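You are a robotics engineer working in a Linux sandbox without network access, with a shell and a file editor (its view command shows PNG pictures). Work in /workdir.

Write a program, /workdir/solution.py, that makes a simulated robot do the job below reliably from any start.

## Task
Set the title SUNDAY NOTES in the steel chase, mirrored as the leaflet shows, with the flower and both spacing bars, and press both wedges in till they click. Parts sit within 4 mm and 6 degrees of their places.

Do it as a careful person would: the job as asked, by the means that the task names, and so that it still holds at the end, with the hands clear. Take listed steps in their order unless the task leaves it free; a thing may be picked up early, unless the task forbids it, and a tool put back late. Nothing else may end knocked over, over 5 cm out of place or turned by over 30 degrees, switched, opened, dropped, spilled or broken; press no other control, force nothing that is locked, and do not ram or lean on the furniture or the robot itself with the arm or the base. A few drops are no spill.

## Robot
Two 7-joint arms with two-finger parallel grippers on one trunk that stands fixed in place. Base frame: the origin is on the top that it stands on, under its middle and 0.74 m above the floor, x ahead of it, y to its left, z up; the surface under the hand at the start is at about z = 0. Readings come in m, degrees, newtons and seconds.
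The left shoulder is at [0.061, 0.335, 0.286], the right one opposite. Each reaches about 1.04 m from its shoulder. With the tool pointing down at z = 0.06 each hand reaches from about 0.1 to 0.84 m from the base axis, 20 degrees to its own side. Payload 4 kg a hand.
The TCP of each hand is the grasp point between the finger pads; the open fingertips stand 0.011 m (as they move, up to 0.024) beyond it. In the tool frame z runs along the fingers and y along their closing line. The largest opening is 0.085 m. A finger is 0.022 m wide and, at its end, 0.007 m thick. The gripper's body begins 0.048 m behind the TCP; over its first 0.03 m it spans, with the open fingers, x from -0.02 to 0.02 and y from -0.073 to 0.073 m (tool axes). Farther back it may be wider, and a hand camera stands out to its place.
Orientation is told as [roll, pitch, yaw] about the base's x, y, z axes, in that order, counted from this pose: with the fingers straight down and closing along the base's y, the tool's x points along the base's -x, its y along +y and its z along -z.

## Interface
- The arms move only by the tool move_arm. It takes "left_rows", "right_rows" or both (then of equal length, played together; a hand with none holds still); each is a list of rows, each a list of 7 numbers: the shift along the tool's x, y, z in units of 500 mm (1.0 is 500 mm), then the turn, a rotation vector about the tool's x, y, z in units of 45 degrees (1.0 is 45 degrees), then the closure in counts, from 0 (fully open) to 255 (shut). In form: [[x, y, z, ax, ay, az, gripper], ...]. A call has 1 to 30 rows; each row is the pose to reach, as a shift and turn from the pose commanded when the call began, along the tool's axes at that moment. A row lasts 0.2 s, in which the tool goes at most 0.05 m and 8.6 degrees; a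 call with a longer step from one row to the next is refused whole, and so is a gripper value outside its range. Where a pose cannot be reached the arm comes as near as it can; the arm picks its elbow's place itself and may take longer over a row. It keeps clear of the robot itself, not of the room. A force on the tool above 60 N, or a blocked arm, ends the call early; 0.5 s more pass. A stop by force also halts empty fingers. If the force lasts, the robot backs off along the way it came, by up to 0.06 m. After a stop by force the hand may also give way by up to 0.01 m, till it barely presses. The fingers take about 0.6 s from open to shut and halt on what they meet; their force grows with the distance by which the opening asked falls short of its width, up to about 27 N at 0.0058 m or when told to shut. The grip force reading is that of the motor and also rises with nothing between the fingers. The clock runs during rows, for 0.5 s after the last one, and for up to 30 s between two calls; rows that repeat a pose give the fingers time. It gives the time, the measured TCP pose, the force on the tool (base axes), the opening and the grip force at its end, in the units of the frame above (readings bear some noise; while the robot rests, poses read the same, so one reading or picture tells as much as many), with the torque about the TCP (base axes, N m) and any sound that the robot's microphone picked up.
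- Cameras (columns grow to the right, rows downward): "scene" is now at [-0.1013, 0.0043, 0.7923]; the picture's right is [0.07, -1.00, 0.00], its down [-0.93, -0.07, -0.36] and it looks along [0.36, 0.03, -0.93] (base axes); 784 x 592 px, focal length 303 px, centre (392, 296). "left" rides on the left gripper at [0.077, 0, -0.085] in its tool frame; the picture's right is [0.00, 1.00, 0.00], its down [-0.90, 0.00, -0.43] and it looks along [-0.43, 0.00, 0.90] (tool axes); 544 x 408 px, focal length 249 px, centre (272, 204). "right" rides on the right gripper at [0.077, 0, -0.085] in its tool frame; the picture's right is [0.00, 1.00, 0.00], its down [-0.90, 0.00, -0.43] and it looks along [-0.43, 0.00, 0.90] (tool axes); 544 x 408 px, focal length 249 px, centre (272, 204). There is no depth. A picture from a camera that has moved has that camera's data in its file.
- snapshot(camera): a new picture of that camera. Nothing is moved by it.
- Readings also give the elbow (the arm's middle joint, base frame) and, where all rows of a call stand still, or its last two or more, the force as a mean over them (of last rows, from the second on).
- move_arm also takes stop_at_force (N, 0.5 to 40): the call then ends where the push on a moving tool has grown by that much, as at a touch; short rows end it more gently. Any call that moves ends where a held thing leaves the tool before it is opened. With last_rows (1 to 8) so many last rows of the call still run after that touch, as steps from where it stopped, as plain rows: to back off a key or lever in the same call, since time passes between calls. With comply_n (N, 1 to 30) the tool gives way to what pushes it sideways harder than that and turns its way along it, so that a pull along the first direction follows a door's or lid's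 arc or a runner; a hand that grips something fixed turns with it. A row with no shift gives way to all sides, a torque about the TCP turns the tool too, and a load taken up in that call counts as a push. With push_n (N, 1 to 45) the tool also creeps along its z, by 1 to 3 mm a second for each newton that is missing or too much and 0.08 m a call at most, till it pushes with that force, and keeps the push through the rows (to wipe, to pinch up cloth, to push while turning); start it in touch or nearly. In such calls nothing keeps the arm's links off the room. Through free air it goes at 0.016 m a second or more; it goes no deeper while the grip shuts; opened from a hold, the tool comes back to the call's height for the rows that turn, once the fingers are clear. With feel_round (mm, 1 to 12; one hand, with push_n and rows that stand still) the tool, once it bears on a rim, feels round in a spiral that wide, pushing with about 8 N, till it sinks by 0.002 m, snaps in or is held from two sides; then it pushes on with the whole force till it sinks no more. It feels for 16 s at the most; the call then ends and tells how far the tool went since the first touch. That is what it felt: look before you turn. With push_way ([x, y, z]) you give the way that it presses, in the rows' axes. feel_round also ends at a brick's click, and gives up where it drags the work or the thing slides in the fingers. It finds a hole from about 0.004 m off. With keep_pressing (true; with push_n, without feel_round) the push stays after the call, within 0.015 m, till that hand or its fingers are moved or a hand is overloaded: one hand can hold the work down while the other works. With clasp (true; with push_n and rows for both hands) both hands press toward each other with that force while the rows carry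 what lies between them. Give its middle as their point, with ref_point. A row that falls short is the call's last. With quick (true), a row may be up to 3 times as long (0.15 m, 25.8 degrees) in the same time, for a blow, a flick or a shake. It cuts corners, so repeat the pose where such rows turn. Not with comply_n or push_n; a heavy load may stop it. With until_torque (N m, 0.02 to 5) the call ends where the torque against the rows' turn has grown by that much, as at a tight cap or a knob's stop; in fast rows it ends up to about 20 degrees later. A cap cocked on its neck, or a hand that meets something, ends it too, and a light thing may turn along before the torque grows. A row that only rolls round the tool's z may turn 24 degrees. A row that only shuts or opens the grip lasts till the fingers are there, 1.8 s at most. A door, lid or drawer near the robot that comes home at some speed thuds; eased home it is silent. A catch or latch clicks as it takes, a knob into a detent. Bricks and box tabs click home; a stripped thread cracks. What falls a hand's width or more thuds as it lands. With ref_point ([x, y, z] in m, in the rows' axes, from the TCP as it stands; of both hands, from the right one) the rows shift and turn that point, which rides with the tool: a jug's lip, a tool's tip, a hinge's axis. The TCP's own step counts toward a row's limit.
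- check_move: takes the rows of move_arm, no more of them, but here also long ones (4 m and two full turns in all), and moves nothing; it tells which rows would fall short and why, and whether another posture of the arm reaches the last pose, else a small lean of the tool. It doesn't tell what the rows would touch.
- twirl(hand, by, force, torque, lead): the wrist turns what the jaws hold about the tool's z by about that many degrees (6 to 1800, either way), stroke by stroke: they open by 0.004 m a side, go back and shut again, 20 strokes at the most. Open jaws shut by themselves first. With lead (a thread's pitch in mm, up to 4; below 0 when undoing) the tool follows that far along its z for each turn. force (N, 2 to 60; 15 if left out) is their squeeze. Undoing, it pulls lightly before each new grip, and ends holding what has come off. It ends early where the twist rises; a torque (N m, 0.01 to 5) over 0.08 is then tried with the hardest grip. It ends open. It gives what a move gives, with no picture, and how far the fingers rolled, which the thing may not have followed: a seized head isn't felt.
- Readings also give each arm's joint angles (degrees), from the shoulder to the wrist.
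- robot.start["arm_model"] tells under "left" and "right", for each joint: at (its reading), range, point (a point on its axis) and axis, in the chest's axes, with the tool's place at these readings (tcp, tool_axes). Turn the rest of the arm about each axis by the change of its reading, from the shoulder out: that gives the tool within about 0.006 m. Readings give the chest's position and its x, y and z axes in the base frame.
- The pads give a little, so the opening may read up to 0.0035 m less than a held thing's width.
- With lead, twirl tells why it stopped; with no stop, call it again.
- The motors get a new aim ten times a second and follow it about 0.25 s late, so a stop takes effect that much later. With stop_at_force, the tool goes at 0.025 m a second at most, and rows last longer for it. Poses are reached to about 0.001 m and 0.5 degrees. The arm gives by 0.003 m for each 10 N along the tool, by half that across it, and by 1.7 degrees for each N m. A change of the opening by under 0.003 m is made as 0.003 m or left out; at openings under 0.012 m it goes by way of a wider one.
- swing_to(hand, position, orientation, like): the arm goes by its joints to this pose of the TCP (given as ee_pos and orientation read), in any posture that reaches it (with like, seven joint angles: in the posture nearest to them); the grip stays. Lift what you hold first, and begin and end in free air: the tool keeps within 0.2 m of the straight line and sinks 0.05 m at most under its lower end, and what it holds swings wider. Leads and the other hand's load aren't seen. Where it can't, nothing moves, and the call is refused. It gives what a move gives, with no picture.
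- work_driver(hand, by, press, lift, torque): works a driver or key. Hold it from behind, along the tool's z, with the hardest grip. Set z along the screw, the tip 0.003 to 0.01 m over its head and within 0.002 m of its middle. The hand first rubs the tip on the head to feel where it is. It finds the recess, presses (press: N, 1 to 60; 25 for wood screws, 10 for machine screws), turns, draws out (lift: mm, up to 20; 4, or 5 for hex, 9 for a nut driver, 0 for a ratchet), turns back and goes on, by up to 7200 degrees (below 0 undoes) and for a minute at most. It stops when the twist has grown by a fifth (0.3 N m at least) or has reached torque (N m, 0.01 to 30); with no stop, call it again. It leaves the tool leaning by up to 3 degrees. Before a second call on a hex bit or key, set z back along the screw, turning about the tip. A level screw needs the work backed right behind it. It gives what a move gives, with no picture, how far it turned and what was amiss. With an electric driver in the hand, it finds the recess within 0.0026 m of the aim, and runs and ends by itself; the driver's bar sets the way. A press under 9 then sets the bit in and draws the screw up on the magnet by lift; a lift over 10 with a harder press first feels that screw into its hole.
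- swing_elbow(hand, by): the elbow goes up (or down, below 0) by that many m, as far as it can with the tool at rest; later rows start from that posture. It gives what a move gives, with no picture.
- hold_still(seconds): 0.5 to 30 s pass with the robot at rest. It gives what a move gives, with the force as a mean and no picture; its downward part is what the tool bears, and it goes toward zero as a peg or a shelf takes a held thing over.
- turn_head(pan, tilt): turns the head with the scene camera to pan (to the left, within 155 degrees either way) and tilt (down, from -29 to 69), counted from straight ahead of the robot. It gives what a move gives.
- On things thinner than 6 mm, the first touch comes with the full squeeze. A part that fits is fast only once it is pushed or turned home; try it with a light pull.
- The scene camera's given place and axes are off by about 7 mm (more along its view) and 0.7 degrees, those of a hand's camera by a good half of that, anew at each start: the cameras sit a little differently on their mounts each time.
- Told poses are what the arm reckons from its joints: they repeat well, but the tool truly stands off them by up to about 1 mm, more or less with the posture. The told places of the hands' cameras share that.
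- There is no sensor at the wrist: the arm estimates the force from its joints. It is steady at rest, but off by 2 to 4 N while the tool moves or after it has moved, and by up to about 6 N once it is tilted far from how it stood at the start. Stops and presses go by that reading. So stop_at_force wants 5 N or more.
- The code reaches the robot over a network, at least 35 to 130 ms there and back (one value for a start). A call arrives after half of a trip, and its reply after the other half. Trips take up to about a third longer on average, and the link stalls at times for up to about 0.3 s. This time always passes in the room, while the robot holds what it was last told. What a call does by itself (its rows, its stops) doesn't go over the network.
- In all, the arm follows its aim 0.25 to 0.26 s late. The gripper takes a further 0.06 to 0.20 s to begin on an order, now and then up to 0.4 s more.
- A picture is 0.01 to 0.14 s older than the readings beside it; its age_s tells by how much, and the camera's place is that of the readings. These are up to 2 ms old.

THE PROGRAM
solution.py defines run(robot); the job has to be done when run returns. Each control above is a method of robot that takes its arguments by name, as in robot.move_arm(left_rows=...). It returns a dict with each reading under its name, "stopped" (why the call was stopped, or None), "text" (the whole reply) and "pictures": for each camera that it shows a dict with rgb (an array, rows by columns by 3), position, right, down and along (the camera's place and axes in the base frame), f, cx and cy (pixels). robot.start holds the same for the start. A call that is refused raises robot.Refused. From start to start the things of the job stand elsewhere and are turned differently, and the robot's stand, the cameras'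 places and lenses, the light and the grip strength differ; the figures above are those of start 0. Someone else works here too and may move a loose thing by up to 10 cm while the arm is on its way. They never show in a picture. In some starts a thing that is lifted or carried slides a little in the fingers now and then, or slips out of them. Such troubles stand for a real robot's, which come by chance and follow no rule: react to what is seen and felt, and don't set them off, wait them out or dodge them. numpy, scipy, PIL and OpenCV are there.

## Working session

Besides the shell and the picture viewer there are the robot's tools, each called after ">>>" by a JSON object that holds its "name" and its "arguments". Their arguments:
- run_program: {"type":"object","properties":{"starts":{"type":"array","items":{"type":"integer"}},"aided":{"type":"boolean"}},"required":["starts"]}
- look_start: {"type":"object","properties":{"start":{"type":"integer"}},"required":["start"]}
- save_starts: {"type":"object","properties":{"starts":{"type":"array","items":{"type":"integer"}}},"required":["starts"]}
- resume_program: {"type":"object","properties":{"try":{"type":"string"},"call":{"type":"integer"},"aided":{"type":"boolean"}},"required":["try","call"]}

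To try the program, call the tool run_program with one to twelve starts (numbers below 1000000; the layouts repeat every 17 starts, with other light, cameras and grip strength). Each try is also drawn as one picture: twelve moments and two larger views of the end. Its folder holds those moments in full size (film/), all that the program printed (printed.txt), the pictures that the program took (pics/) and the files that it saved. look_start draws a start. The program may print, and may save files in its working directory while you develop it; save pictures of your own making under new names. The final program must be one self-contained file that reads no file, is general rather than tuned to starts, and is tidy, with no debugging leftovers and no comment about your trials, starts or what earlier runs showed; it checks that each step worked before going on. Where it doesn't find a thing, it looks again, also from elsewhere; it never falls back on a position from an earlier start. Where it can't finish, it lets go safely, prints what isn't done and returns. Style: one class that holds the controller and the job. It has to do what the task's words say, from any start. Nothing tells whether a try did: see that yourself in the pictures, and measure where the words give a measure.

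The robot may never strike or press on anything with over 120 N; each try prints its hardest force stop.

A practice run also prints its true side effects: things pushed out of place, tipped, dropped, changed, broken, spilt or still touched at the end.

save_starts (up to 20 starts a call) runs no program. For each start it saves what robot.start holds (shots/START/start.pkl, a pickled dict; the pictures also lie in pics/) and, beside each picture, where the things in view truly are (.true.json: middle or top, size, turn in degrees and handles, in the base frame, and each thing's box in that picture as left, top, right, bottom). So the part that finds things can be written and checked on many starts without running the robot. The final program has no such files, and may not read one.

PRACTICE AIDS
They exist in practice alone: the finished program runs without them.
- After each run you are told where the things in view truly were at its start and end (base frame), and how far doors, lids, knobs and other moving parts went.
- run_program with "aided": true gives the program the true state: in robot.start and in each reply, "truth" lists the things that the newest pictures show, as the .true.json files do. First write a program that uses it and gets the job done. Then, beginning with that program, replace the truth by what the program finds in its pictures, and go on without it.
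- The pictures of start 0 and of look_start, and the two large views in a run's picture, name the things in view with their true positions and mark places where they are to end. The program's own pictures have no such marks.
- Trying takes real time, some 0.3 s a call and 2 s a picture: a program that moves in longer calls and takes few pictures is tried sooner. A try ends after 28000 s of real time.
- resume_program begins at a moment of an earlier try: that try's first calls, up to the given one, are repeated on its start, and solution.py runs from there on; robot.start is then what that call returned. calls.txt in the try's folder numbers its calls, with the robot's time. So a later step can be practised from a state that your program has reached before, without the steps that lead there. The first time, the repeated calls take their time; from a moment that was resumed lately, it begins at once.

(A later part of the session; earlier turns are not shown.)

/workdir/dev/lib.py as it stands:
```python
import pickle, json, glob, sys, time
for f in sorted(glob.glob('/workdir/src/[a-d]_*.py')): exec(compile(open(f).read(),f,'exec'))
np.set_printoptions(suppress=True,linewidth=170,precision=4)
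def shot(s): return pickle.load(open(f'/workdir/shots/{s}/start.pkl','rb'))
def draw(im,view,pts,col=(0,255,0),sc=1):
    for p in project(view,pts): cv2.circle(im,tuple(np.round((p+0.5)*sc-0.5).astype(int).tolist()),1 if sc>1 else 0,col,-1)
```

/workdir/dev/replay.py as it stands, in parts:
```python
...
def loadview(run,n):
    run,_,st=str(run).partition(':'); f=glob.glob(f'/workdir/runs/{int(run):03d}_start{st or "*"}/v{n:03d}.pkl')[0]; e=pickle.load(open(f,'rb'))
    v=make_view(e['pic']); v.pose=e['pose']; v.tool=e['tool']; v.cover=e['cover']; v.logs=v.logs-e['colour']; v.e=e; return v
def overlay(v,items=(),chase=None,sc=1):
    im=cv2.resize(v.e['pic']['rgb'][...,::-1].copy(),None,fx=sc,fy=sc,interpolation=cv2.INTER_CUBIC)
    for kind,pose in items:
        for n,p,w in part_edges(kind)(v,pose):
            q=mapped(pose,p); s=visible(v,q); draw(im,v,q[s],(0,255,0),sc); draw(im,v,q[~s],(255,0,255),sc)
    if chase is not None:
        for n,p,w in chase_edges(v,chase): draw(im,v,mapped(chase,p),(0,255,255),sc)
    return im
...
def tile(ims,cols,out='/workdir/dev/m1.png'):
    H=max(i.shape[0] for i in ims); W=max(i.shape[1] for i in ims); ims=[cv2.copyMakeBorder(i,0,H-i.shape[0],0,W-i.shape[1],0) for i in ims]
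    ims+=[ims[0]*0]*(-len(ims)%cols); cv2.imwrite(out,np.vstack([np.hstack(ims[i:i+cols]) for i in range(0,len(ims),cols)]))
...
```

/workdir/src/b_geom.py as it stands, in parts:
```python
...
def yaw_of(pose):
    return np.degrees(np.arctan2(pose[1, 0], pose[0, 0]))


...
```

```bash
cd /workdir; cat src/d_vparts.py
```

```text
# ---------------------------------------------------------------- finding parts

FACE = 0.001 * grid(np.arange(-6, 7, 2), np.arange(-10, 11, 2), [10.7])


def colour_of(kind):
    return {'bar': 'blue', 'wedge': 'red'}.get(kind, 'wood')


@cache
def body(kind):
    """Corners of a part; those of a block without its raised sign."""
    half = HALF_SIZES[kind]
    top, bottom = (rectangle(-half, half, side * half[2]) for side in (1, -1))
    if kind == 'wedge':
        return np.concatenate([top, bottom + (0, 0, CHAMFER[2]), bottom - np.sign(bottom) * (*CHAMFER[:2], 0)])
    return np.concatenate([top - (0, 0, RELIEF * (kind != 'bar')), bottom])


@cache
def sign_of(kind):
    """A block's sign: points and directions along its outline, and the block's face at 10 and 1 pixels a millimetre."""
    loops = [np.array([point.split(',') for point in loop.split()], int) for loop in OUTLINES[kind].split('/')]
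    face = np.full((10 * WIDTHS[kind], 320), 255, np.uint8)
    cv2.fillPoly(face, [loop[:, ::-1] + (160, 5 * WIDTHS[kind]) for loop in loops], 0)
    small = cv2.resize(np.float32(face), None, fx=0.1, fy=0.1, interpolation=cv2.INTER_AREA)
    corners = [np.c_[1e-4 * loop, np.full(len(loop), HALF_SIZES[kind][2])] for loop in loops]
    sides = [side for loop in corners for side in zip(loop, np.roll(loop, -1, 0)) if norm(side[1] - side[0]) > 0.0012]
    points, ways = along(sides, 0.0015)
    return Record(points=points, ways=ways, face=face, small=cv2.GaussianBlur(small, (3, 3), 0))


def part_edges(kind):
    """A part as a model for fit_edges: its outline, and its sign if that faces the camera."""
    def model(view, pose):
        points, ways = around(silhouette(view, pose, body(kind)), 0.004 if kind == 'bar' else 0.002)
        ends = (kind == 'bar') & (np.abs(ways[:, 0]) < 0.5)
        edges = [(colour_of(kind), points[~ends], ways[~ends]), ('navy', points[ends], ways[ends])]
        eye = (inv(pose) @ view.pose)[:3, 3]
        if kind in OUTLINES and unit(eye)[2] > 0.4:
            points, ways = sign_of(kind).points, sign_of(kind).ways
            facing = (np.cross(ways, (0, 0, 1)) * (eye - points)).sum(1) > 0
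            edges.append(('red' if kind == '*' else 'dark', points - np.outer(facing, (0, 0, RELIEF)), ways))
        return edges
    return model


def looseness(pose, rise, tilt):
    """How far a resting part may stray along and about its own axes."""
    upright = np.abs(pose[2, :3]) > 0.7
    return np.concatenate([np.where(upright, rise, 0.006), np.where(upright, 0.3, tilt)])


def fit_part(views, kind, pose, sigma, boxes=(), starts=((0, 0, 0),), pivot=np.eye(4)):
    """A part's pose from its edges and the share of them that fit, the best of some shifted first guesses."""
    reach = max(3, round(0.003 * views[0].f / norm(views[0].pose[:3, 3] - pose[:3, 3])))
    fits = [fit_edges(views, part_edges(kind), shift(*start) @ pose, sigma, (reach, 3, 2, 2), boxes, pose, pivot)
            for start in starts]
    return max(fits, key=lambda fit: round(fit[1], 1))


def levelled(kind, pose):
    """The pose without tilts that are too small to tell."""
    least = {'bar': (0.0013, 0.003, 0.003), 'wedge': 0.002 if abs(pose[2, 2]) < 0.96 else 0.01}.get(kind, 0.0013)
    up = np.where(np.abs(pose[2, :3]) * HALF_SIZES[kind] < least, 0, pose[2, :3])
    return pose @ frame(Rotation.align_vectors([pose[2, :3]], [up])[0].as_matrix())


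def resting(kind, rot, place):
    """The pose of a part that lies on the table or on a board, turned as given."""
    return frame(rot[..., :3, :3], (place[0], place[1], BOARD / 2 + np.abs(rot[2, :3]) @ HALF_SIZES[kind]))


def read_sign(view, place, top=0.024):
    """The likeliest kinds and poses of a block that stands upright near a place."""
    patch = 0.001 * grid(np.arange(-32, 33), np.arange(-35, 36), [0])
    poses = shift(place[0], place[1], top) @ turn('z', np.arange(0, 360, 10))
    images = np.float32(sample(tone(view, 'light'), project(view, mapped(poses, patch)))).reshape(-1, 65, 71)
    guesses = []
    for kind in OUTLINES:
        face = sign_of(kind).small
        scores = np.array([cv2.matchTemplate(image, face, cv2.TM_CCOEFF_NORMED) for image in images])
        scores = scores[:18] if kind in REVERSIBLE else scores
        for _ in range(3):
            yaw, *corner = np.unravel_index(scores.argmax(), scores.shape)
            middle = 0.001 * (corner + (np.array(face.shape) - (65, 71)) / 2)
            guesses.append((scores.max(), kind, poses[yaw] @ shift(*middle, -0.0105)))
            scores[np.arange(yaw - 3, yaw + 4) % len(scores)] = 0
    guesses.sort(key=lambda guess: -guess[0])
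    return [(kind, pose) for score, kind, pose in guesses[:5] if score > max(0.4, guesses[0][0] - 0.12)]


def sign_match(view, kind, pose):
    """The correlation between a picture and the look of a block's face."""
    half = HALF_SIZES[kind]
    points = grid(*[np.arange(0.0004 - size, size - 0.0003, 0.0004) for size in half[:2]], [half[2] - RELIEF])
    points = points[visible(view, mapped(pose, points))]
    if len(points) < 1000:
        return 0.0
    rays = (inv(pose) @ view.pose)[:3, 3] - points
    places = points + half + np.multiply.outer(np.linspace(0, RELIEF, 4), rays / np.maximum(rays[:, 2:], 1e-3))
    expected = sample(sign_of(kind).face, 1e4 * places[..., 1::-1]).min(0)
    return np.nan_to_num(np.corrcoef(expected, sample(tone(view, 'light'), project(view, mapped(pose, points))))[0, 1])


def in_sight(view, kind, pose, boxes=()):
    """The share of a part that a view would show, and none if it looks at it too flatly."""
    points = mapped(pose, grid(np.linspace(-1, 1, 5), (-1, 0, 1), (-1, 1)) * HALF_SIZES[kind])
    return visible(view, points, boxes).mean() * (unit(view.pose[:3, 3] - pose[:3, 3])[2] > 0.55)


def shadow(chart, kind, pose):
    """The polygon that a part covers on a chart, in its cells."""
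    places = ground(chart.view, project(chart.view, mapped(pose, body(kind))), CHART_HEIGHT)
    return cv2.convexHull(np.float32(mapped(inv(chart.pose), places)[:, 1::-1] / CHART_CELL))[:, 0]


def slid(chart, kind, poses):
    """Slides a part from each of some poses to where it covers most votes nearby: their sums, and the new poses."""
    reach = 65 if kind == 'bar' else 26
    middle = shadow(chart, kind, poses[0]).mean(0)
    window = cv2.getRectSubPix(chart.votes[kind], (2 * reach + 1, 2 * reach + 1), middle.tolist())
    scores, slides = [], []
    for pose in poses:
        corners = shadow(chart, kind, pose)
        low = np.floor(corners.min(0))
        stamp = np.zeros(np.minimum(corners.max(0) - low + 2, 2 * reach).astype(int)[::-1], np.float32)
        cv2.fillConvexPoly(stamp, np.int32(np.round(16 * (corners - low))), 1, shift=4)
        _, score, _, corner = cv2.minMaxLoc(cv2.matchTemplate(window, stamp, cv2.TM_CCORR))
        scores.append(score)
        slides.append(chart.pose[:3, :2] @ (corner + middle - reach - low)[::-1] * CHART_CELL)
    return np.array(scores), frame(at=np.array(slides)) @ poses


def resting_poses(kind, place):
    """The ways in which a part may lie on the table at a place."""
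    yaws = turn('z', np.arange(0, 180, 4 if kind == 'bar' else 10))
    return np.array([resting(kind, yaw @ turn(*side), place) for side in RESTING_SIDES[kind] for yaw in yaws])


def match_outline(chart, kind, place):
    """The likeliest resting poses of a part whose colour shows near a place."""
    scores, poses = slid(chart, kind, resting_poses(kind, place))
    chosen = []
    for index in np.argsort(-scores):
        known = any(near(pose, twin, np.inf, 45) for pose in chosen for twin in turn('z', [0, 180]) @ poses[index])
        if scores.max() - scores[index] <= 0.4 * abs(scores.max()) and not known:
            chosen.append(poses[index])
    return chosen


def inkiness(view, pose, points, boxes=()):
    """How much some points of a block look like its sign rather than like wood or the table."""
    points = mapped(pose, points)
    pixels = project(view, points[visible(view, points, boxes)])
    dark, wood, red = (sample(tone(view, name), pixels) for name in ('dark', 'wood', 'red'))
    return np.mean(((dark > 0.3) & (wood < 0.1)) | (red > 0.6)) if len(pixels) > 10 else 0.15


def face_ink(view, pose):
    """How much the side of a block that is taken for its face looks like it."""
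    return inkiness(view, pose, FACE, [(pose @ shift(z=-0.002), HALF_SIZES['block'] - (0, 0, 0.002), 0)])


def overlap(view, kind, pose, boxes, alike):
    """How well a part's outline and the patch of its colour cover each other, from 0 to 1.

    Signs count for neither, nor does what boxes hide of the part, nor the colour of things alike around it.
    """
    corners = project(view, mapped(pose, silhouette(view, pose, body(kind))))
    scale = view.f / norm(view.pose[:3, 3] - pose[:3, 3])
    pixels = corners.mean(0) + scale * grid(*[np.linspace(-1, 1, 70)] * 2) * (HALF_SIZES[kind].max() + 0.019)
    outward = unit(np.roll(corners, -1, 0) - corners)[:, ::-1] * (-1, 1)
    beyond = ((pixels[:, None] - corners) * outward).sum(-1).max(1) / scale
    eye, floor = view.pose[:3, 3], ground(view, pixels, BOARD)
    surface = eye + (floor - eye) * crossing(view, floor, (pose, HALF_SIZES[kind], 0))[0][:, None]
    counted = np.where(beyond < 0, visible(view, surface, boxes), (beyond < 0.009) & visible(view, floor, alike))
    colour, dark, red = (sample(tone(view, name), pixels) for name in (colour_of(kind), 'dark', 'red'))
    counted &= (red < 0.55) | (kind == 'wedge')
    coloured = counted & (colour > (0.35 if kind == 'block' else 0.55) * np.percentile(colour[beyond < 0], 80))
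    inside = counted & (beyond < 0) & (coloured | (dark < 0.3) | (kind != 'block'))
    return (inside & coloured).sum() / max(1, (inside | coloured).sum())


def judged(view, kind, pose, boxes):
    """A guess at a part, fitted to a view: its pose, whether it fits and is sure, and how good the view was."""
    pose, share = fit_part([view], kind, pose, looseness(pose, 0.002, 0.02 if kind == 'wedge' else 0.1), boxes)
    match = sign_match(view, kind, pose) if kind in OUTLINES else share
    sight = view.pose[:3, 3] - pose[:3, 3]
    part = Record(kind=kind, pose=levelled(kind, pose), fits=share > 0.55 and match > 0.7, merit=match + share / 4,
                  quality=view.f / norm(sight) * unit(sight)[2] ** 2)
    part.merit += 0.15 * (kind == 'bar' and face_up(part))
    part.merit -= (kind == 'wedge') * (0.15 * (pose[2, 2] < -0.7) + 0.08 * (abs(pose[2, 1]) > 0.7))
    if kind == 'block':
        ink, cover = face_ink(view, pose), overlap(view, kind, pose, boxes, boxes)
        part.merit += ink - 8 * max(0, 0.88 - cover) - 3 * np.sort(np.abs(pose[2, :3]))[1]
        part.quality *= 0.8 + ink
        part.fits = share > 0.5 and cover > 0.85 and part.quality > CLOSE_LOOK \
            and inkiness(view, frame(at=pose[:3, 3]), FACE * (1, 0.6, 1)) < 0.2
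    part.sure = part.fits and in_sight(view, kind, pose, boxes) > 0.85
    return part


def identify(chart, kind, place, boxes):
    """The part that rests near a place."""
    view = chart.view
    if view.f / norm(view.pose[:3, 3] - place) < LEAST_SCALE:
        return Record(kind=kind, pose=match_outline(chart, kind, place)[0], sure=False, quality=0)
    if kind == 'block':
        fits = [fit for fit in (judged(view, *guess, boxes) for guess in read_sign(view, place)) if fit.fits]
        if fits:
            return max(fits, key=lambda fit: fit.merit)
    poses = match_outline(chart, kind, place)
    if kind != 'bar':
        poses += [pose @ turn('x', 180) for pose in poses if abs(pose[2, 2]) < 0.5]
    return max((judged(view, kind, pose, boxes) for pose in poses), key=lambda fit: fit.merit)


def leaning_poses(kind, place):
    """The ways in which a part may lean on something at a place."""
    if kind == 'bar':
        yaw, pitch, roll = grid(np.arange(0, 180, 4), np.arange(-15, 16, 7.5), np.arange(0, 180, 30)).T
        return shift(*place) @ turn('z', yaw) @ turn('y', pitch) @ turn('x', roll)
    yaw, roll = grid(np.arange(0, 180, 10), np.arange(0, 180, 15)).T
    return np.concatenate([shift(*place) @ turn('z', yaw) @ turn('x', roll) @ turn(axis, 90) for axis in 'xyz'])


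def match_leaning(charts, kind, place):
    """The likeliest leaning poses of a part near a place, each set where the views' rays to it meet."""
    scores, poses = map(np.array, zip(*(slid(chart, kind, leaning_poses(kind, place)) for chart in charts)))
    scores, eyes, chosen = scores.sum(0), np.array([chart.view.pose[:3, 3] for chart in charts]), []
    for _ in range(6):
        best = poses[:, scores.argmax()]
        rays = unit(best[:, :3, 3] - eyes)
        across = np.eye(3) - rays[:, :, None] * rays[:, None]
        chosen.append(frame(best[0, :3, :3], np.linalg.solve(across.sum(0), np.einsum('vij,vj', across, eyes))))
        scores[np.abs((poses[0, :, :3, :3] * best[0, :3, :3]).sum(1)).min(1) > 0.92] = -np.inf
    return chosen


def tumbled(charts, kind, place, boxes):
    """The kind and pose of a part near a place from several views, however it lies; the pose is None if none fits."""
    views, sigma = [chart.view for chart in charts], np.array([0.005] * 3 + [0.2] * 3)

    def beside(pose):
        return max(0, gap(np.array([(*place[:2], pose[2, 3])]), 0.002, [(pose, HALF_SIZES[kind], 0)]))

    def rated(guess):
        pose, share = fit_part(views, kind, guess, sigma, boxes)
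        cover = np.mean([overlap(view, kind, pose, boxes, charts[0].alike[kind]) for view in views])
        sunk = max(0, -0.003 - corners_of(kind, pose)[:, 2].min())
        return (share + 2 * cover) / 3 - 20 * (sunk + beside(pose)) + 0.03 * (np.abs(pose[2, :3]).max() > 0.98), pose

    guesses = [*match_outline(charts[0], kind, place), *match_leaning(charts, kind, place)]
    flips = turn('x', [0, 180] if kind == 'wedge' else [0])
    merit, pose = max((rated(guess @ flip) for guess in guesses for flip in flips), key=lambda fit: fit[0])
    if kind == 'block':
        for letter, guess in read_sign(views[0], pose[:3, 3], max(0.024, pose[2, 3] + 0.0105)):
            upright, share = fit_part(views, letter, guess, sigma, boxes)
            if share > 0.55 and not beside(upright) and min(sign_match(view, letter, upright) for view in views) > 0.7:
                return letter, levelled(letter, upright)
        pose = max((rated(guess)[1] for guess in pose @ turn('y', [0, 90, 180, 270])),
                   key=lambda pose: max(face_ink(view, pose) for view in views) + pose[2, 2] / 50)
    if kind == 'bar' and pose[2, 2] < 0:
        pose = pose @ turn('x', 180)
    return kind, levelled(kind, pose) if merit > 0.7 else None


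def blobs(mask):
    """The connected pieces of a mask, largest first, each as the indices of its cells."""
    _, labels, stats, _ = cv2.connectedComponentsWithStats(mask)
    cells = np.argwhere(labels)
    order = 1 + np.argsort(-stats[1:, cv2.CC_STAT_AREA])
    return [cells[labels[tuple(cells.T)] == label] for label in order[:40]]


def colour_masks(chart, seen):
    """Which cells of a chart show a block, a wedge or a bar."""
    pixels = np.float32(project(chart.view, chart.places))
    wood, red, blue, dark = (cv2.remap(tone(chart.view, name), pixels, None, cv2.INTER_LINEAR)
                             for name in ('wood', 'red', 'blue', 'dark'))
    tinted, reddish = seen & (red < 0.55) & (wood > 1.4 * red), np.uint8(seen & (red > 0.55))
    plain = tinted & (wood > np.maximum(0.22, 0.25 * dark))
    near_wood = cv2.dilate(np.uint8(plain & (chart.votes['block'] > 0)), np.ones((15, 15)))
    wooden = near_wood * (tinted & (wood > 0.12)) | plain
    for cells in blobs(reddish):
        if len(cells) * CHART_CELL ** 2 < FLOWER_AREA:
            wooden[tuple(cells.T)], reddish[tuple(cells.T)] = 1, 0
    wooden = cv2.morphologyEx(wooden, cv2.MORPH_CLOSE, cv2.getStructuringElement(cv2.MORPH_ELLIPSE, (9, 9)))
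    wooden = cv2.morphologyEx(wooden, cv2.MORPH_OPEN, np.ones((5, 5)))
    for cells in blobs(wooden):
        if cells.min() < 10 or (wooden.shape - cells).min() < 10:
            wooden[tuple(cells.T)] = 0
    return {'wedge': reddish, 'block': wooden, 'bar': np.uint8(seen & (blue > 0.65))}


def make_chart(view, chase, boxes, known):
    """A view laid out on the table. For each kind of part, a cell votes 1 if it has its colour, else -1.

    Cells do not vote if they are hidden, or show a known thing that may look alike.
    """
    pose = chase @ shift(*TABLE[0], CHART_HEIGHT)
    axes = [np.arange(0, high - low, CHART_CELL) for low, high in zip(*TABLE)]
    places = mapped(pose, grid(*axes, [0])).reshape(len(axes[0]), -1, 3)
    marks = [(chase @ shift(*np.mean(mark, 0), RIM), (*np.ptp(mark, axis=0) / 2, 0), 0.003) for mark in RED_MARKS]
    coarse = places[1::3, 1::3]
    seen = visible(view, coarse, boxes) & (unit(view.pose[:3, 3] - coarse)[..., 2] > 0.4)
    seen, unmarked = (cv2.erode(cv2.resize(np.uint8(mask), places.shape[1::-1], interpolation=cv2.INTER_NEAREST), None)
                      for mask in (seen, seen & visible(view, coarse, marks)))
    votes = {'wedge': np.float32(unmarked), 'block': np.float32(unmarked), 'bar': np.float32(seen)}
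    chart = Record(view=view, pose=pose, places=places, votes=votes, alike={'wedge': marks, 'block': [], 'bar': []})
    for part in known:
        kinds = {'*': ['block', 'wedge'], 'wedge': ['block', 'wedge'], 'bar': ['bar']}.get(part.kind, ['block'])
        strike(chart, part, kinds, 0)
        for kind in kinds:
            chart.alike[kind] += boxes_of([part])
    for kind, mask in colour_masks(chart, seen > 0).items():
        votes[kind] *= 2.0 * mask - 1
    return chart


def strike(chart, part, kinds, vote):
    """Sets the votes of the cells that a part covers."""
    corners = np.int32(np.round(shadow(chart, part.kind, part.pose)))
    for kind in kinds:
        cv2.fillConvexPoly(chart.votes[kind], corners, vote)
        cv2.polylines(chart.votes[kind], [corners], True, vote, 3)


def find_parts(view, chase, boxes, known=()):
    """All parts that show on the table, except in or behind some boxes; known parts are left out too."""
    chart, parts = make_chart(view, chase, boxes, known), []
    for kind, votes in chart.votes.items():
        for _ in range(20):
            cells = next(iter(blobs(np.uint8(votes > 0))), [])
            if len(cells) * CHART_CELL ** 2 < LEAST_AREA[kind]:
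                break
            cell = cells[norm(cells - cells.mean(0), axis=1).argmin()]
            parts.append(identify(chart, kind, chart.places[tuple(cell)], [*boxes, *boxes_of(known)]))
            strike(chart, parts[-1], chart.votes, -1)
            cv2.circle(votes, cell[::-1].tolist(), 4, -1, -1)
    return parts
```

```bash
cd /workdir; cat dev/trace.py | head -120; cat dev/cr.py; cat dev/sum.sh dev/story.sh
```

```text
import pickle, time, traceback, os
np.set_printoptions(suppress=True,linewidth=200,precision=1)
TN={'letter %s block'%k.lower():k for k in WIDTHS}; TN.update({'flower block':'*','spacing bar':'bar','locking wedge':'wedge'})
LOG=open('trace.txt','w')
def log(*a): print(*a,file=LOG,flush=True)
LAST=[0]
def fit_part(*a,_f=fit_part,**k):
    LAST[0]=_f(*a,**k); return LAST[0]
class Dev(Typesetter):
    n=0; views=[]; clicks=0
    def t(self): return '%4.0f'%self.state['time_s']
    def call(self,name,**k):
        r=super().call(name,**k)
        extra={key:v for key,v in self.state.items() if 'hear' in key}
        if 'push_n' in k: h=[x for x in HANDS if x+'_rows' in k][0]; log(self.t(),'   push',k.get('push_n'),'z %.1f'%(1e3*self.state[h+'_ee_pos'][2]),np.array(self.state[h+'_force']))
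        if r or extra: log(self.t(),'   !',name,(r or '')[:70],extra or '')
        self.clicks+='snap' in str(extra)
        for key in extra: del self.state[key]
        return r
    def view(self,camera,picture=None):
        v=super().view(camera,picture)
        if picture is None: self.n+=1; picture=self.state['pictures'][camera]
        v.n=self.n
        pickle.dump(dict(pic=picture,pose=v.pose,tool=getattr(v,'tool',None),cover=v.cover,colour=self.colours[camera],chase=self.chase,leaflet=self.leaflet,seated=self.seated,parts=self.parts,load=self.load,camera=camera),open('v%03d.pkl'%self.n,'wb'))
        return v
    def rel(self,pose): return (inv(self.chase)@pose)[:3,3]*1e3
    def notice(self,view):
        super().notice(view); log(self.t(),'  v%d:'%view.n,' '.join(p.kind+('' if p.sure else '?') for p in self.parts))
    def examine(self,part):
        log(self.t(),'examine',part.kind,self.rel(part.pose),part.looks); super().examine(part)
    def puzzle_out(self,part,view):
        n=self.n; a=(part.kind,part.pose.copy()); c=time.process_time(); super().puzzle_out(part,view); tr=self.truth(view.camera,part)
        pickle.dump(dict(views=list(range(n,self.n+1)),kind=a[0],pose=a[1],known=[p for p in self.parts if p.sure and p is not part],truth=tr),open('p%03d.pkl'%n,'wb'))
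        log(self.t(),'  PUZZLE v%d-%d'%(n,self.n),a[0],'->',part.kind,part.quality==ALL_ROUND,self.rel(part.pose),np.round(part.pose[2,:3],2).tolist(),'tilt %.0f'%np.degrees(np.arccos(part.pose[2,2].clip(-1,1))),tr and ('true',TN[tr['name']],self.rel(shift(*tr['centre'])),round(tr['tilt'])),'cpu %.0f'%(time.process_time()-c))
    def truth(self,camera,part):
        t=[x for x in self.state.get('truth') or [] if x['name'] in TN and colour_of(TN[x['name']])==colour_of(part.kind)]
        return min(t,key=lambda x:norm(x['centre']-part.pose[:3,3]),default=None)
    def swing(self,hand,stops):
        t=self.state['time_s']; super().swing(hand,stops); log(self.t(),'  swing','LOADED' if self.load[hand] else '',hand,'%.0f s'%(self.state['time_s']-t))
    def take(self,part,hold):
        g=hold.pose@hold.grasp.pose
        log(self.t(),'take',part.kind,hold.hand,self.rel(part.pose),hold.purpose.upper(),'lean %.0f cost %.1f'%(np.degrees(np.arccos(min(1,-g[2,2]))),hold.cost))
        r=super().take(part,hold)
        log(self.t(),'  taken',r,'v%d'%self.n,part.pose[:3,3]*1e3,'tilt %.1f'%np.degrees(np.arccos(min(1,np.abs(part.pose[2,:3]).max()))),'width %.1f'%(1e3*self.state[hold.hand+'_grip_width'])); return r
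    def drag(self,part,hold):
        a=self.rel(part.pose); super().drag(part,hold); self.state={**self.state,**self.robot.snapshot(camera=hold.hand)}; tr=self.truth(hold.hand,part)
        log(self.t(),'DRAG',part.kind,hold.hand,a,'->',self.rel(part.pose),'true',tr and (self.rel(shift(*tr['centre'])),tr['tilt']))
    def put_aside(self,hand,*a):
        super().put_aside(hand,*a); log(self.t(),'  put aside',self.rel(self.parts[-1].pose))
    def measure_load(self,hand,view):
        a=self.load[hand].pose; super().measure_load(hand,view); o=offset(a,self.load[hand].pose); log(self.t(),'  v%d load moved'%view.n,o[:3]*1e3,np.degrees(o[3:]))
    def fit_chase(self,view,pose,*b):
        r=super().fit_chase(view,pose,*b); o=offset(pose,r); log(self.t(),'  v%d chase'%view.n,o[:3]*1e3,'%.2f'%np.degrees(o[5])); return r
    def move(self,hand,corners,*a,**k):
        r=super().move(hand,corners,*a,**k); l=self.load[hand]
        if r and 'short' in r: log('     short:',offset(corners[-1],self.tool(hand))[:3]*1e3,self.joints(hand),np.array(self.state[hand+'_force']),[(k,str(v)[:150]) for k,v in self.state.items() if k not in self.robot.start and not any(w in k for w in ('taken','allow','mean','stopped in'))])
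        if l and k.get('stop_at_force')==15 and l.kind in ('bar','wedge'):
            o=offset(self.chase@SLOTS[self.seated][1],self.tool(hand)@l.pose); log(self.t(),'    at',o[:3]*1e3,np.degrees(o[3:]),'force',np.array(self.state[hand+'_force'])@self.chase[:3,:3])
        return r
    def let_go(self,hand,spare):
        f=np.array(self.state[hand+'_force']); p=super().let_go(hand,spare); o=offset(self.chase@SLOTS[self.seated][1],p.pose)
        if norm(o[:3])<0.02: log(self.t(),'  let go',o[:3]*1e3,np.degrees(o[3:]),'force',f@self.chase[:3,:3])
        return p
    def inspect(self):
        self.quiet=[]; n=self.seated; super().inspect(); q=np.array(self.quiet or [[0]*4]); self.quiet=None
        log(self.t(),'inspect v%d'%self.n,n,'->',self.seated,self.astray,'worst mm %.1f yaw %.1f'%tuple(q[:,:2].max(0)),'share %.2f match %.2f'%tuple(q[:,2:].min(0)))
    def feel(self,hand,seat,goal):
        r=super().feel(hand,seat,goal); log(self.t(),'    felt',r[:3,3]*1e3,'%.2f'%yaw_of(r),'force',np.array(self.state[hand+'_force'])@self.chase[:3,:3]); return r
    quiet=None
    def sits(self,view,index):
        kind,slot=SLOTS[index]; r=super().sits(view,index); p,s=LAST[0]
        if kind not in OUTLINES:
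            if self.quiet is None or (kind=='bar' and not r): log(self.t(),'  v%d sits'%view.n,kind,r)
            return r
        if self.quiet is not None: o=offset(self.chase@slot,p); self.quiet.append((1e3*norm(o[:3]),abs(np.degrees(o[5])),s,sign_match(view,kind,p))); return r
        o=offset(self.chase@slot,p); log(self.t(),'  v%d sits'%view.n,kind,r,o[:3]*1e3,np.degrees(o[3:]),round(s,2),'%.2f'%sign_match(view,kind,p) if kind in OUTLINES else ''); return r
    def attempt(self,step,*a):
        def s(*a):
            try: step(*a)
            except Exception:
                log(self.t(),'TROUBLE',traceback.format_exc().splitlines()[-1][:90],[l.split()[-1] for l in traceback.format_exc().splitlines() if l.startswith('  File')][1:]); raise
        return super().attempt(s,*a)
DEV=Dev
def run(robot):
    d=DEV(robot)
    try: d.work()
    except Exception: log(traceback.format_exc()); print(traceback.format_exc()[-600:])
    T=robot.snapshot(camera='scene').get('truth') or []; E=[]
    for k,s in SLOTS[:d.seated]:
        P=d.chase@s; c=[t for t in T if TN.get(t['name'])==k]
        if c:
            t=min(c,key=lambda t:norm(t['centre']-P[:3,3])); sym=180 if k in REVERSIBLE else 360
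            E.append((1e3*norm(t['centre']-P[:3,3]),abs((t['yaw']-yaw_of(P)+sym/2)%sym-sym/2),t['tilt']))
    print('truth of',len(E),'worst mm/yaw/tilt',np.max(E,0) if E else '','clicks',d.clicks)
    print('seated',d.seated,'time',d.t(),'pictures',d.n,'cpu %.0f'%time.process_time())
# cr.py RUN:START,x,y,v,v,... ... : crops with the parts as believed after each picture
exec(open('/workdir/dev/replay.py').read())
ims=[]
for a in sys.argv[1:]:
    run,x,y,*ns=a.split(',')
    for n in map(int,ns):
        v=loadview(run,n); P=mapped(v.e['chase'],[(float(x)/1e3,float(y)/1e3,0.015)])[0]
        try: parts=loadview(run,n+1).e['parts']
        except IndexError: parts=[]
        parts=[p for p in parts if norm(p.pose[:3,3]-P)<0.05]; bar=any(p.kind=='bar' for p in parts)
        im=crop(v,[(p.kind,p.pose) for p in parts],P,*([132,1] if bar else [44,3])); im=np.uint8(255*(im/255)**0.8)
        cv2.putText(im,'%s v%d %s'%(run,n,' '.join(p.kind+'?'*(not p.sure) for p in parts)),(3,14),0,0.5,(0,255,255)); ims.append(im)
tile(ims,6)
#!/bin/bash
# compact story of a run: dev/sum.sh runs/NNN_startS [all]
for r in "$@"; do echo "== $r"; grep -E 'TROUBLE|short:|LOADED|taken False|False \[|Error|!' $r/trace.txt | grep -v "heard': 'snap" | sed 's/RuntimeError: //; s/; the comm.*\[/ [/; s/stopped in row [0-9]* //' | cut -c1-${W:-170} | head -${N:-12}; done
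#!/bin/bash
# what came of each drop
for r in "$@"; do echo "== $r"; awk '/DROP/{d=1} d&&/DROP|TROUBLE|PUZZLE| take |taken False|inspect|Error/{if($0!~/dropped/)print} d&&/sits .* True|snap/{d=0}' $r/trace.txt | sed 's/RuntimeError: //; s/; the comm.*\[/ [/; s/  */ /g; s/array//g; s/ cost.*//; s/worst mm.*//' | cut -c1-${W:-130} | head -${N:-60}; done
```

```bash
cd /workdir; grep -n -B14 -A6 "chase does not show" runs/034_start61/trace.txt | cut -c1-220 | head -80; ls runs/034_start61 | head
```

```text
51- 193   let go [-0.5  0.3  0.6] [ 0.   0.1 -0.1] force [-0.8  0.5 -0.1]
52- 194   v27 sits D True [ 0.1  0.2 -0.7] [-0.1 -0.4  0.3] 0.97 0.88
53- 201   swing  right 6 s
54- 205 take A left [-379.5   84.5   14.4] SET lean 14 cost 1.6
55- 205   v28: wedge wedge N T Y A * O S E bar? bar?
56- 212   taken True v29 [391.4 378.3  15.3] tilt 13.5 width 32.1
57- 218   v30 load moved [1.3 0.2 0.2] [ 0.2  1.2 -0.1]
58- 218   v30 chase [-0.3  1.6  0. ] -0.04
59- 226   let go [-0.4 -0.4  0.4] [-0.   0.2 -0.2] force [-2.3 -3.7 -0.8]
60- 227   v31 sits A True [-1.6  0.1 -0.2] [ 0.3 -0.5 -0. ] 0.83 0.82
61- 230 take Y left [135.2 125.8  12.6] SET lean 0 cost 0.5
62- 230   v32: wedge wedge N T Y * O S E bar? bar?
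63- 237   taken True v33 [ 431.8 -136.2   11.1] tilt 0.0 width 32.1
64- 242   v34 load moved [ 1.2  0.  -0.1] [ 0.  -0.   0.1]
65: 242 TROUBLE RuntimeError: the chase does not show where it should ['advance', 'set_part', 'fit_chase', 'fit_chase']
66- 253   put aside [140.   70.   11.5]
67- 257   v35 chase [0.  0.7 0.1] -0.16
68- 257 inspect v35 5 -> 5 [] worst mm 1.0 yaw 0.8 share 0.83 match 0.77
69- 262 take Y left [139.8  69.7  11.4] SET lean 0 cost 0.5
70- 262   v36: wedge wedge N T * O S E bar? bar? Y
71- 269   taken True v37 [ 375.4 -139.5   11.4] tilt 0.0 width 32.1
72- 273   v38 load moved [ 0.8  0.1 -0.4] [ 0.1 -0.1 -0. ]
73: 273 TROUBLE RuntimeError: the chase does not show where it should ['advance', 'set_part', 'fit_chase', 'fit_chase']
74- 284   put aside [140.   70.   11.5]
75- 288   v39 chase [0.3 0.1 0.1] -0.01
76- 288 inspect v39 5 -> 5 [] worst mm 1.1 yaw 0.7 share 0.84 match 0.75
77- 293 take Y left [139.7  69.9  11.4] SET lean 0 cost 0.5
78- 293   v40: wedge wedge N T * O S E bar? bar? Y
79- 300   taken True v41 [ 376.3 -139.7   11.7] tilt 0.0 width 32.1
calls.txt
film
film.png
p082.pkl
p092.pkl
p099.pkl
pics
printed.txt
solution.py
trace.txt
```

```bash
cd /workdir; cat dev/replay.py; cat > /tmp/a.py <<'E'
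exec(open('/workdir/dev/replay.py').read().split('if __name__')[0])
import pickle
ims=[]
for n in (30,34,38,42):
    e=pickle.load(open('/workdir/runs/034_start61/v%03d.pkl'%n,'rb'))
    ims.append(e['pic']['rgb'])
from PIL import Image
Image.fromarray(np.vstack([np.hstack(ims[:2]),np.hstack(ims[2:])])).save('/workdir/dev/m1.png')
E
python /tmp/a.py; sed -n 79,84p runs/034_start61/trace.txt
```

```text
exec(open('/workdir/dev/lib.py').read())
def loadview(run,n):
    run,_,st=str(run).partition(':'); f=glob.glob(f'/workdir/runs/{int(run):03d}_start{st or "*"}/v{n:03d}.pkl')[0]; e=pickle.load(open(f,'rb'))
    v=make_view(e['pic']); v.pose=e['pose']; v.tool=e['tool']; v.cover=e['cover']; v.logs=v.logs-e['colour']; v.e=e; return v
def overlay(v,items=(),chase=None,sc=1):
    im=cv2.resize(v.e['pic']['rgb'][...,::-1].copy(),None,fx=sc,fy=sc,interpolation=cv2.INTER_CUBIC)
    for kind,pose in items:
        for n,p,w in part_edges(kind)(v,pose):
            q=mapped(pose,p); s=visible(v,q); draw(im,v,q[s],(0,255,0),sc); draw(im,v,q[~s],(255,0,255),sc)
    if chase is not None:
        for n,p,w in chase_edges(v,chase): draw(im,v,mapped(chase,p),(0,255,255),sc)
    return im
def crop(v,items,at,half=45,sc=4):
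    c=project(v,np.array([at]))[0]; im=overlay(v,items,None,sc); return cv2.getRectSubPix(im,(2*half*sc,2*half*sc),tuple((c*sc).tolist()))
def tile(ims,cols,out='/workdir/dev/m1.png'):
    H=max(i.shape[0] for i in ims); W=max(i.shape[1] for i in ims); ims=[cv2.copyMakeBorder(i,0,H-i.shape[0],0,W-i.shape[1],0) for i in ims]
    ims+=[ims[0]*0]*(-len(ims)%cols); cv2.imwrite(out,np.vstack([np.hstack(ims[i:i+cols]) for i in range(0,len(ims),cols)]))
if __name__=='__main__' and sys.argv[0].endswith('replay.py'):
    run=sys.argv[1]; ims=[]
    for n in sys.argv[2:]:
        v=loadview(run,int(n)); items=[(p.kind,p.pose) for p in v.e['parts']]
        l=v.e['load'].get(v.e['camera'])
        if l: items.append((l.kind,v.tool@l.pose))
        im=overlay(v,items,v.e['chase']); cv2.putText(im,'v'+n,(3,14),0,0.5,(0,255,255)); ims.append(im)
    tile(ims,min(3,len(ims)))
 300   taken True v41 [ 376.3 -139.7   11.7] tilt 0.0 width 32.1
 305   v42 load moved [ 1.3  0.1 -0.7] [-0.  -0.4 -0.1]
 305   v42 chase [-0.2  2.6 -0.2] 0.98
 313   let go [-1.  -0.4  0.7] [-0.3 -0.1 -0.1] force [-2.5 -4.3 -0.3]
 314   v43 sits Y True [-1.  -0.1  0.3] [ 0.9 -0.5 -0.5] 0.83 0.86
 319   v44 chase [ 0.  -0.4  0.1] -1.19
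```

View /workdir/dev/m1.png

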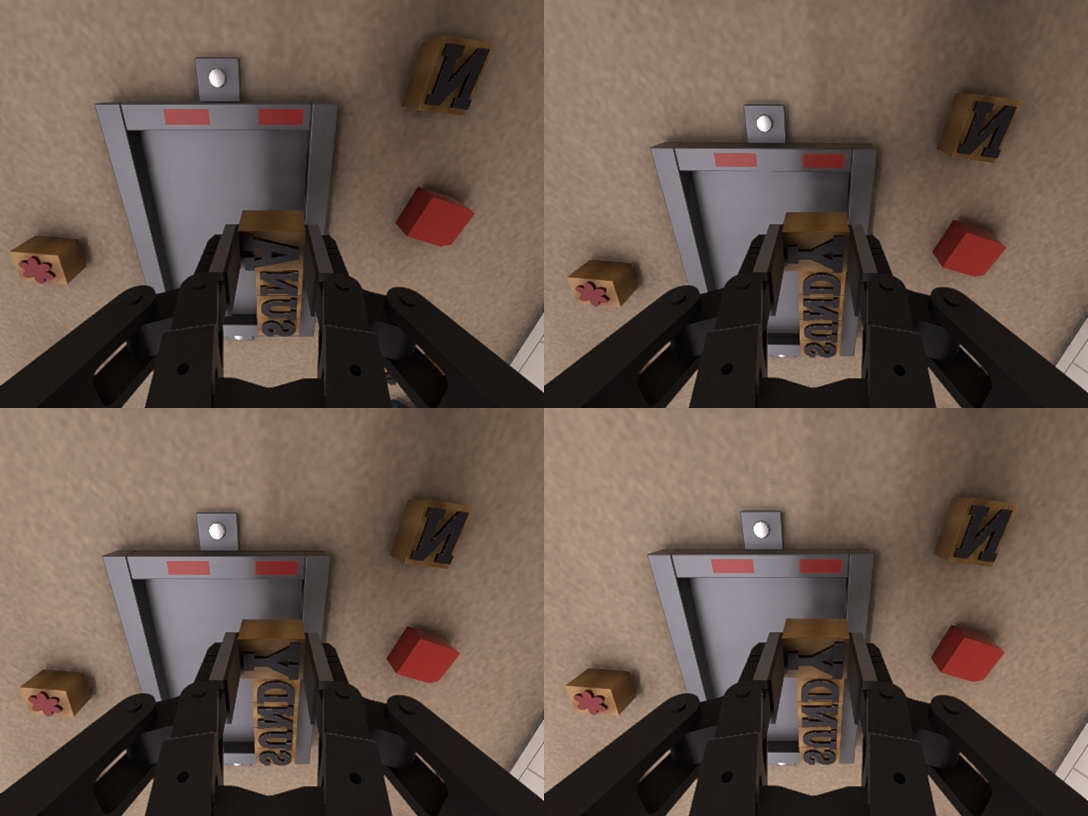

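```bash
cd /workdir; grep -n "chase \[" runs/034_start61/trace.txt | head -30; cat > /tmp/a.py <<'E'
import sys; sys.argv=['x']
exec(open('/workdir/dev/replay.py').read())
ims=[]
for n in (1,2,3,4,30,34):
    v=loadview('34:61',n); print(n,v.e['camera'],v.e['chase'][:3,3]*1e3,yaw_of(v.e['chase']))
    if n>=2: ims.append(overlay(v,[],v.e['chase']))
tile(ims[:],3)
E
python /tmp/a.py; head -12 runs/034_start61/trace.txt; grep -i "chase" runs/034_start61/printed.txt | head
```

```text
3:  14   v2 chase [-0. -0.  0.] -0.02
5:  26   v3 chase [-0. -0.  0.] -0.02
13:  48   v6 chase [-0.1  0.6 -0.2] 0.14
36: 129   v18 chase [ 0.2  0.9 -0.1] -0.17
43: 154   v22 chase [-0.1  0.7  0. ] -0.02
50: 185   v26 chase [-0.1  0.3 -0.1] 0.00
58: 218   v30 chase [-0.3  1.6  0. ] -0.04
67: 257   v35 chase [0.  0.7 0.1] -0.16
75: 288   v39 chase [0.3 0.1 0.1] -0.01
81: 305   v42 chase [-0.2  2.6 -0.2] 0.98
84: 319   v44 chase [ 0.  -0.4  0.1] -1.19
92: 345   v48 chase [ 0.4  1.3 -0.5] 0.10
105: 365   v50 chase [ 0.7  0.9 -0. ] -0.10
111: 382   v53 chase [-0.   1.1  0.1] 0.08
118: 412   v57 chase [-0.1  1.6 -0.4] -0.16
125: 436   v61 chase [-1.   1.3  0. ] 0.11
133: 476   v65 chase [-0.2  0.6 -0.3] 0.09
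141: 512   v69 chase [-0.3  1.5 -0.4] 0.36
148: 535   v73 chase [-0.2  1.8 -0.3] 0.22
151: 549   v75 chase [0.2 0.2 0.1] -0.34
159: 570   v79 chase [ 0.6  0.5 -1. ] 0.00
172: 590   v81 chase [0.5 1.2 0.2] 0.12
187: 691   v91 chase [-2.4 -0.8  0. ] -0.27
196: 722   v98 chase [0.1 0.2 0.2] 0.01
215: 813   v107 chase [-0.2  2.9 -0.2] 1.07
222: 834   v108 chase [ 0.  -0.3 -0.2] -1.58
1 scene [299.8511   1.4783 -11.5597] -89.83190887694008
2 left [299.7519   1.6107 -11.5652] -89.84234994480491
3 right [304.0844  -0.8951   0.2711] -89.81969594071715
4 right [304.0996  -0.0693   0.3911] -90.1471188123051
30 left [304.3873   0.0507   0.2808] -90.14389318753453
34 left [305.7184  -0.5539   0.2753] -89.86087874598364
   4   swing  left 4 s
   7   swing  right 2 s
  14   v2 chase [-0. -0.  0.] -0.02
  21   swing  left 6 s
  26   v3 chase [-0. -0.  0.] -0.02
  26   v1: wedge? wedge? block? block? block? block? block? block? block? block? block? block? block? block? bar? bar?
  26   v2: wedge? wedge N? block? block? block? block? block? block? block? S block? block? block? bar? bar?
  26   v3: wedge? wedge N? block? Y? block? block? block? block? block? S block? block? block? bar? bar?
  37 take S right [118.4  49.9  11. ] SET lean 10 cost 1.7
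  37   v4: wedge? wedge N? T? Y block? block? * block? block? S block? block? block? bar? bar?
  44   taken True v5 [ 353.7 -117.6   11.1] tilt 0.0 width 32.1
  48   v6 load moved [ 0.6 -0.2 -0.2] [ 0.  -0.7  0. ]
Trouble: the chase does not show where it should
Trouble: the chase does not show where it should
```

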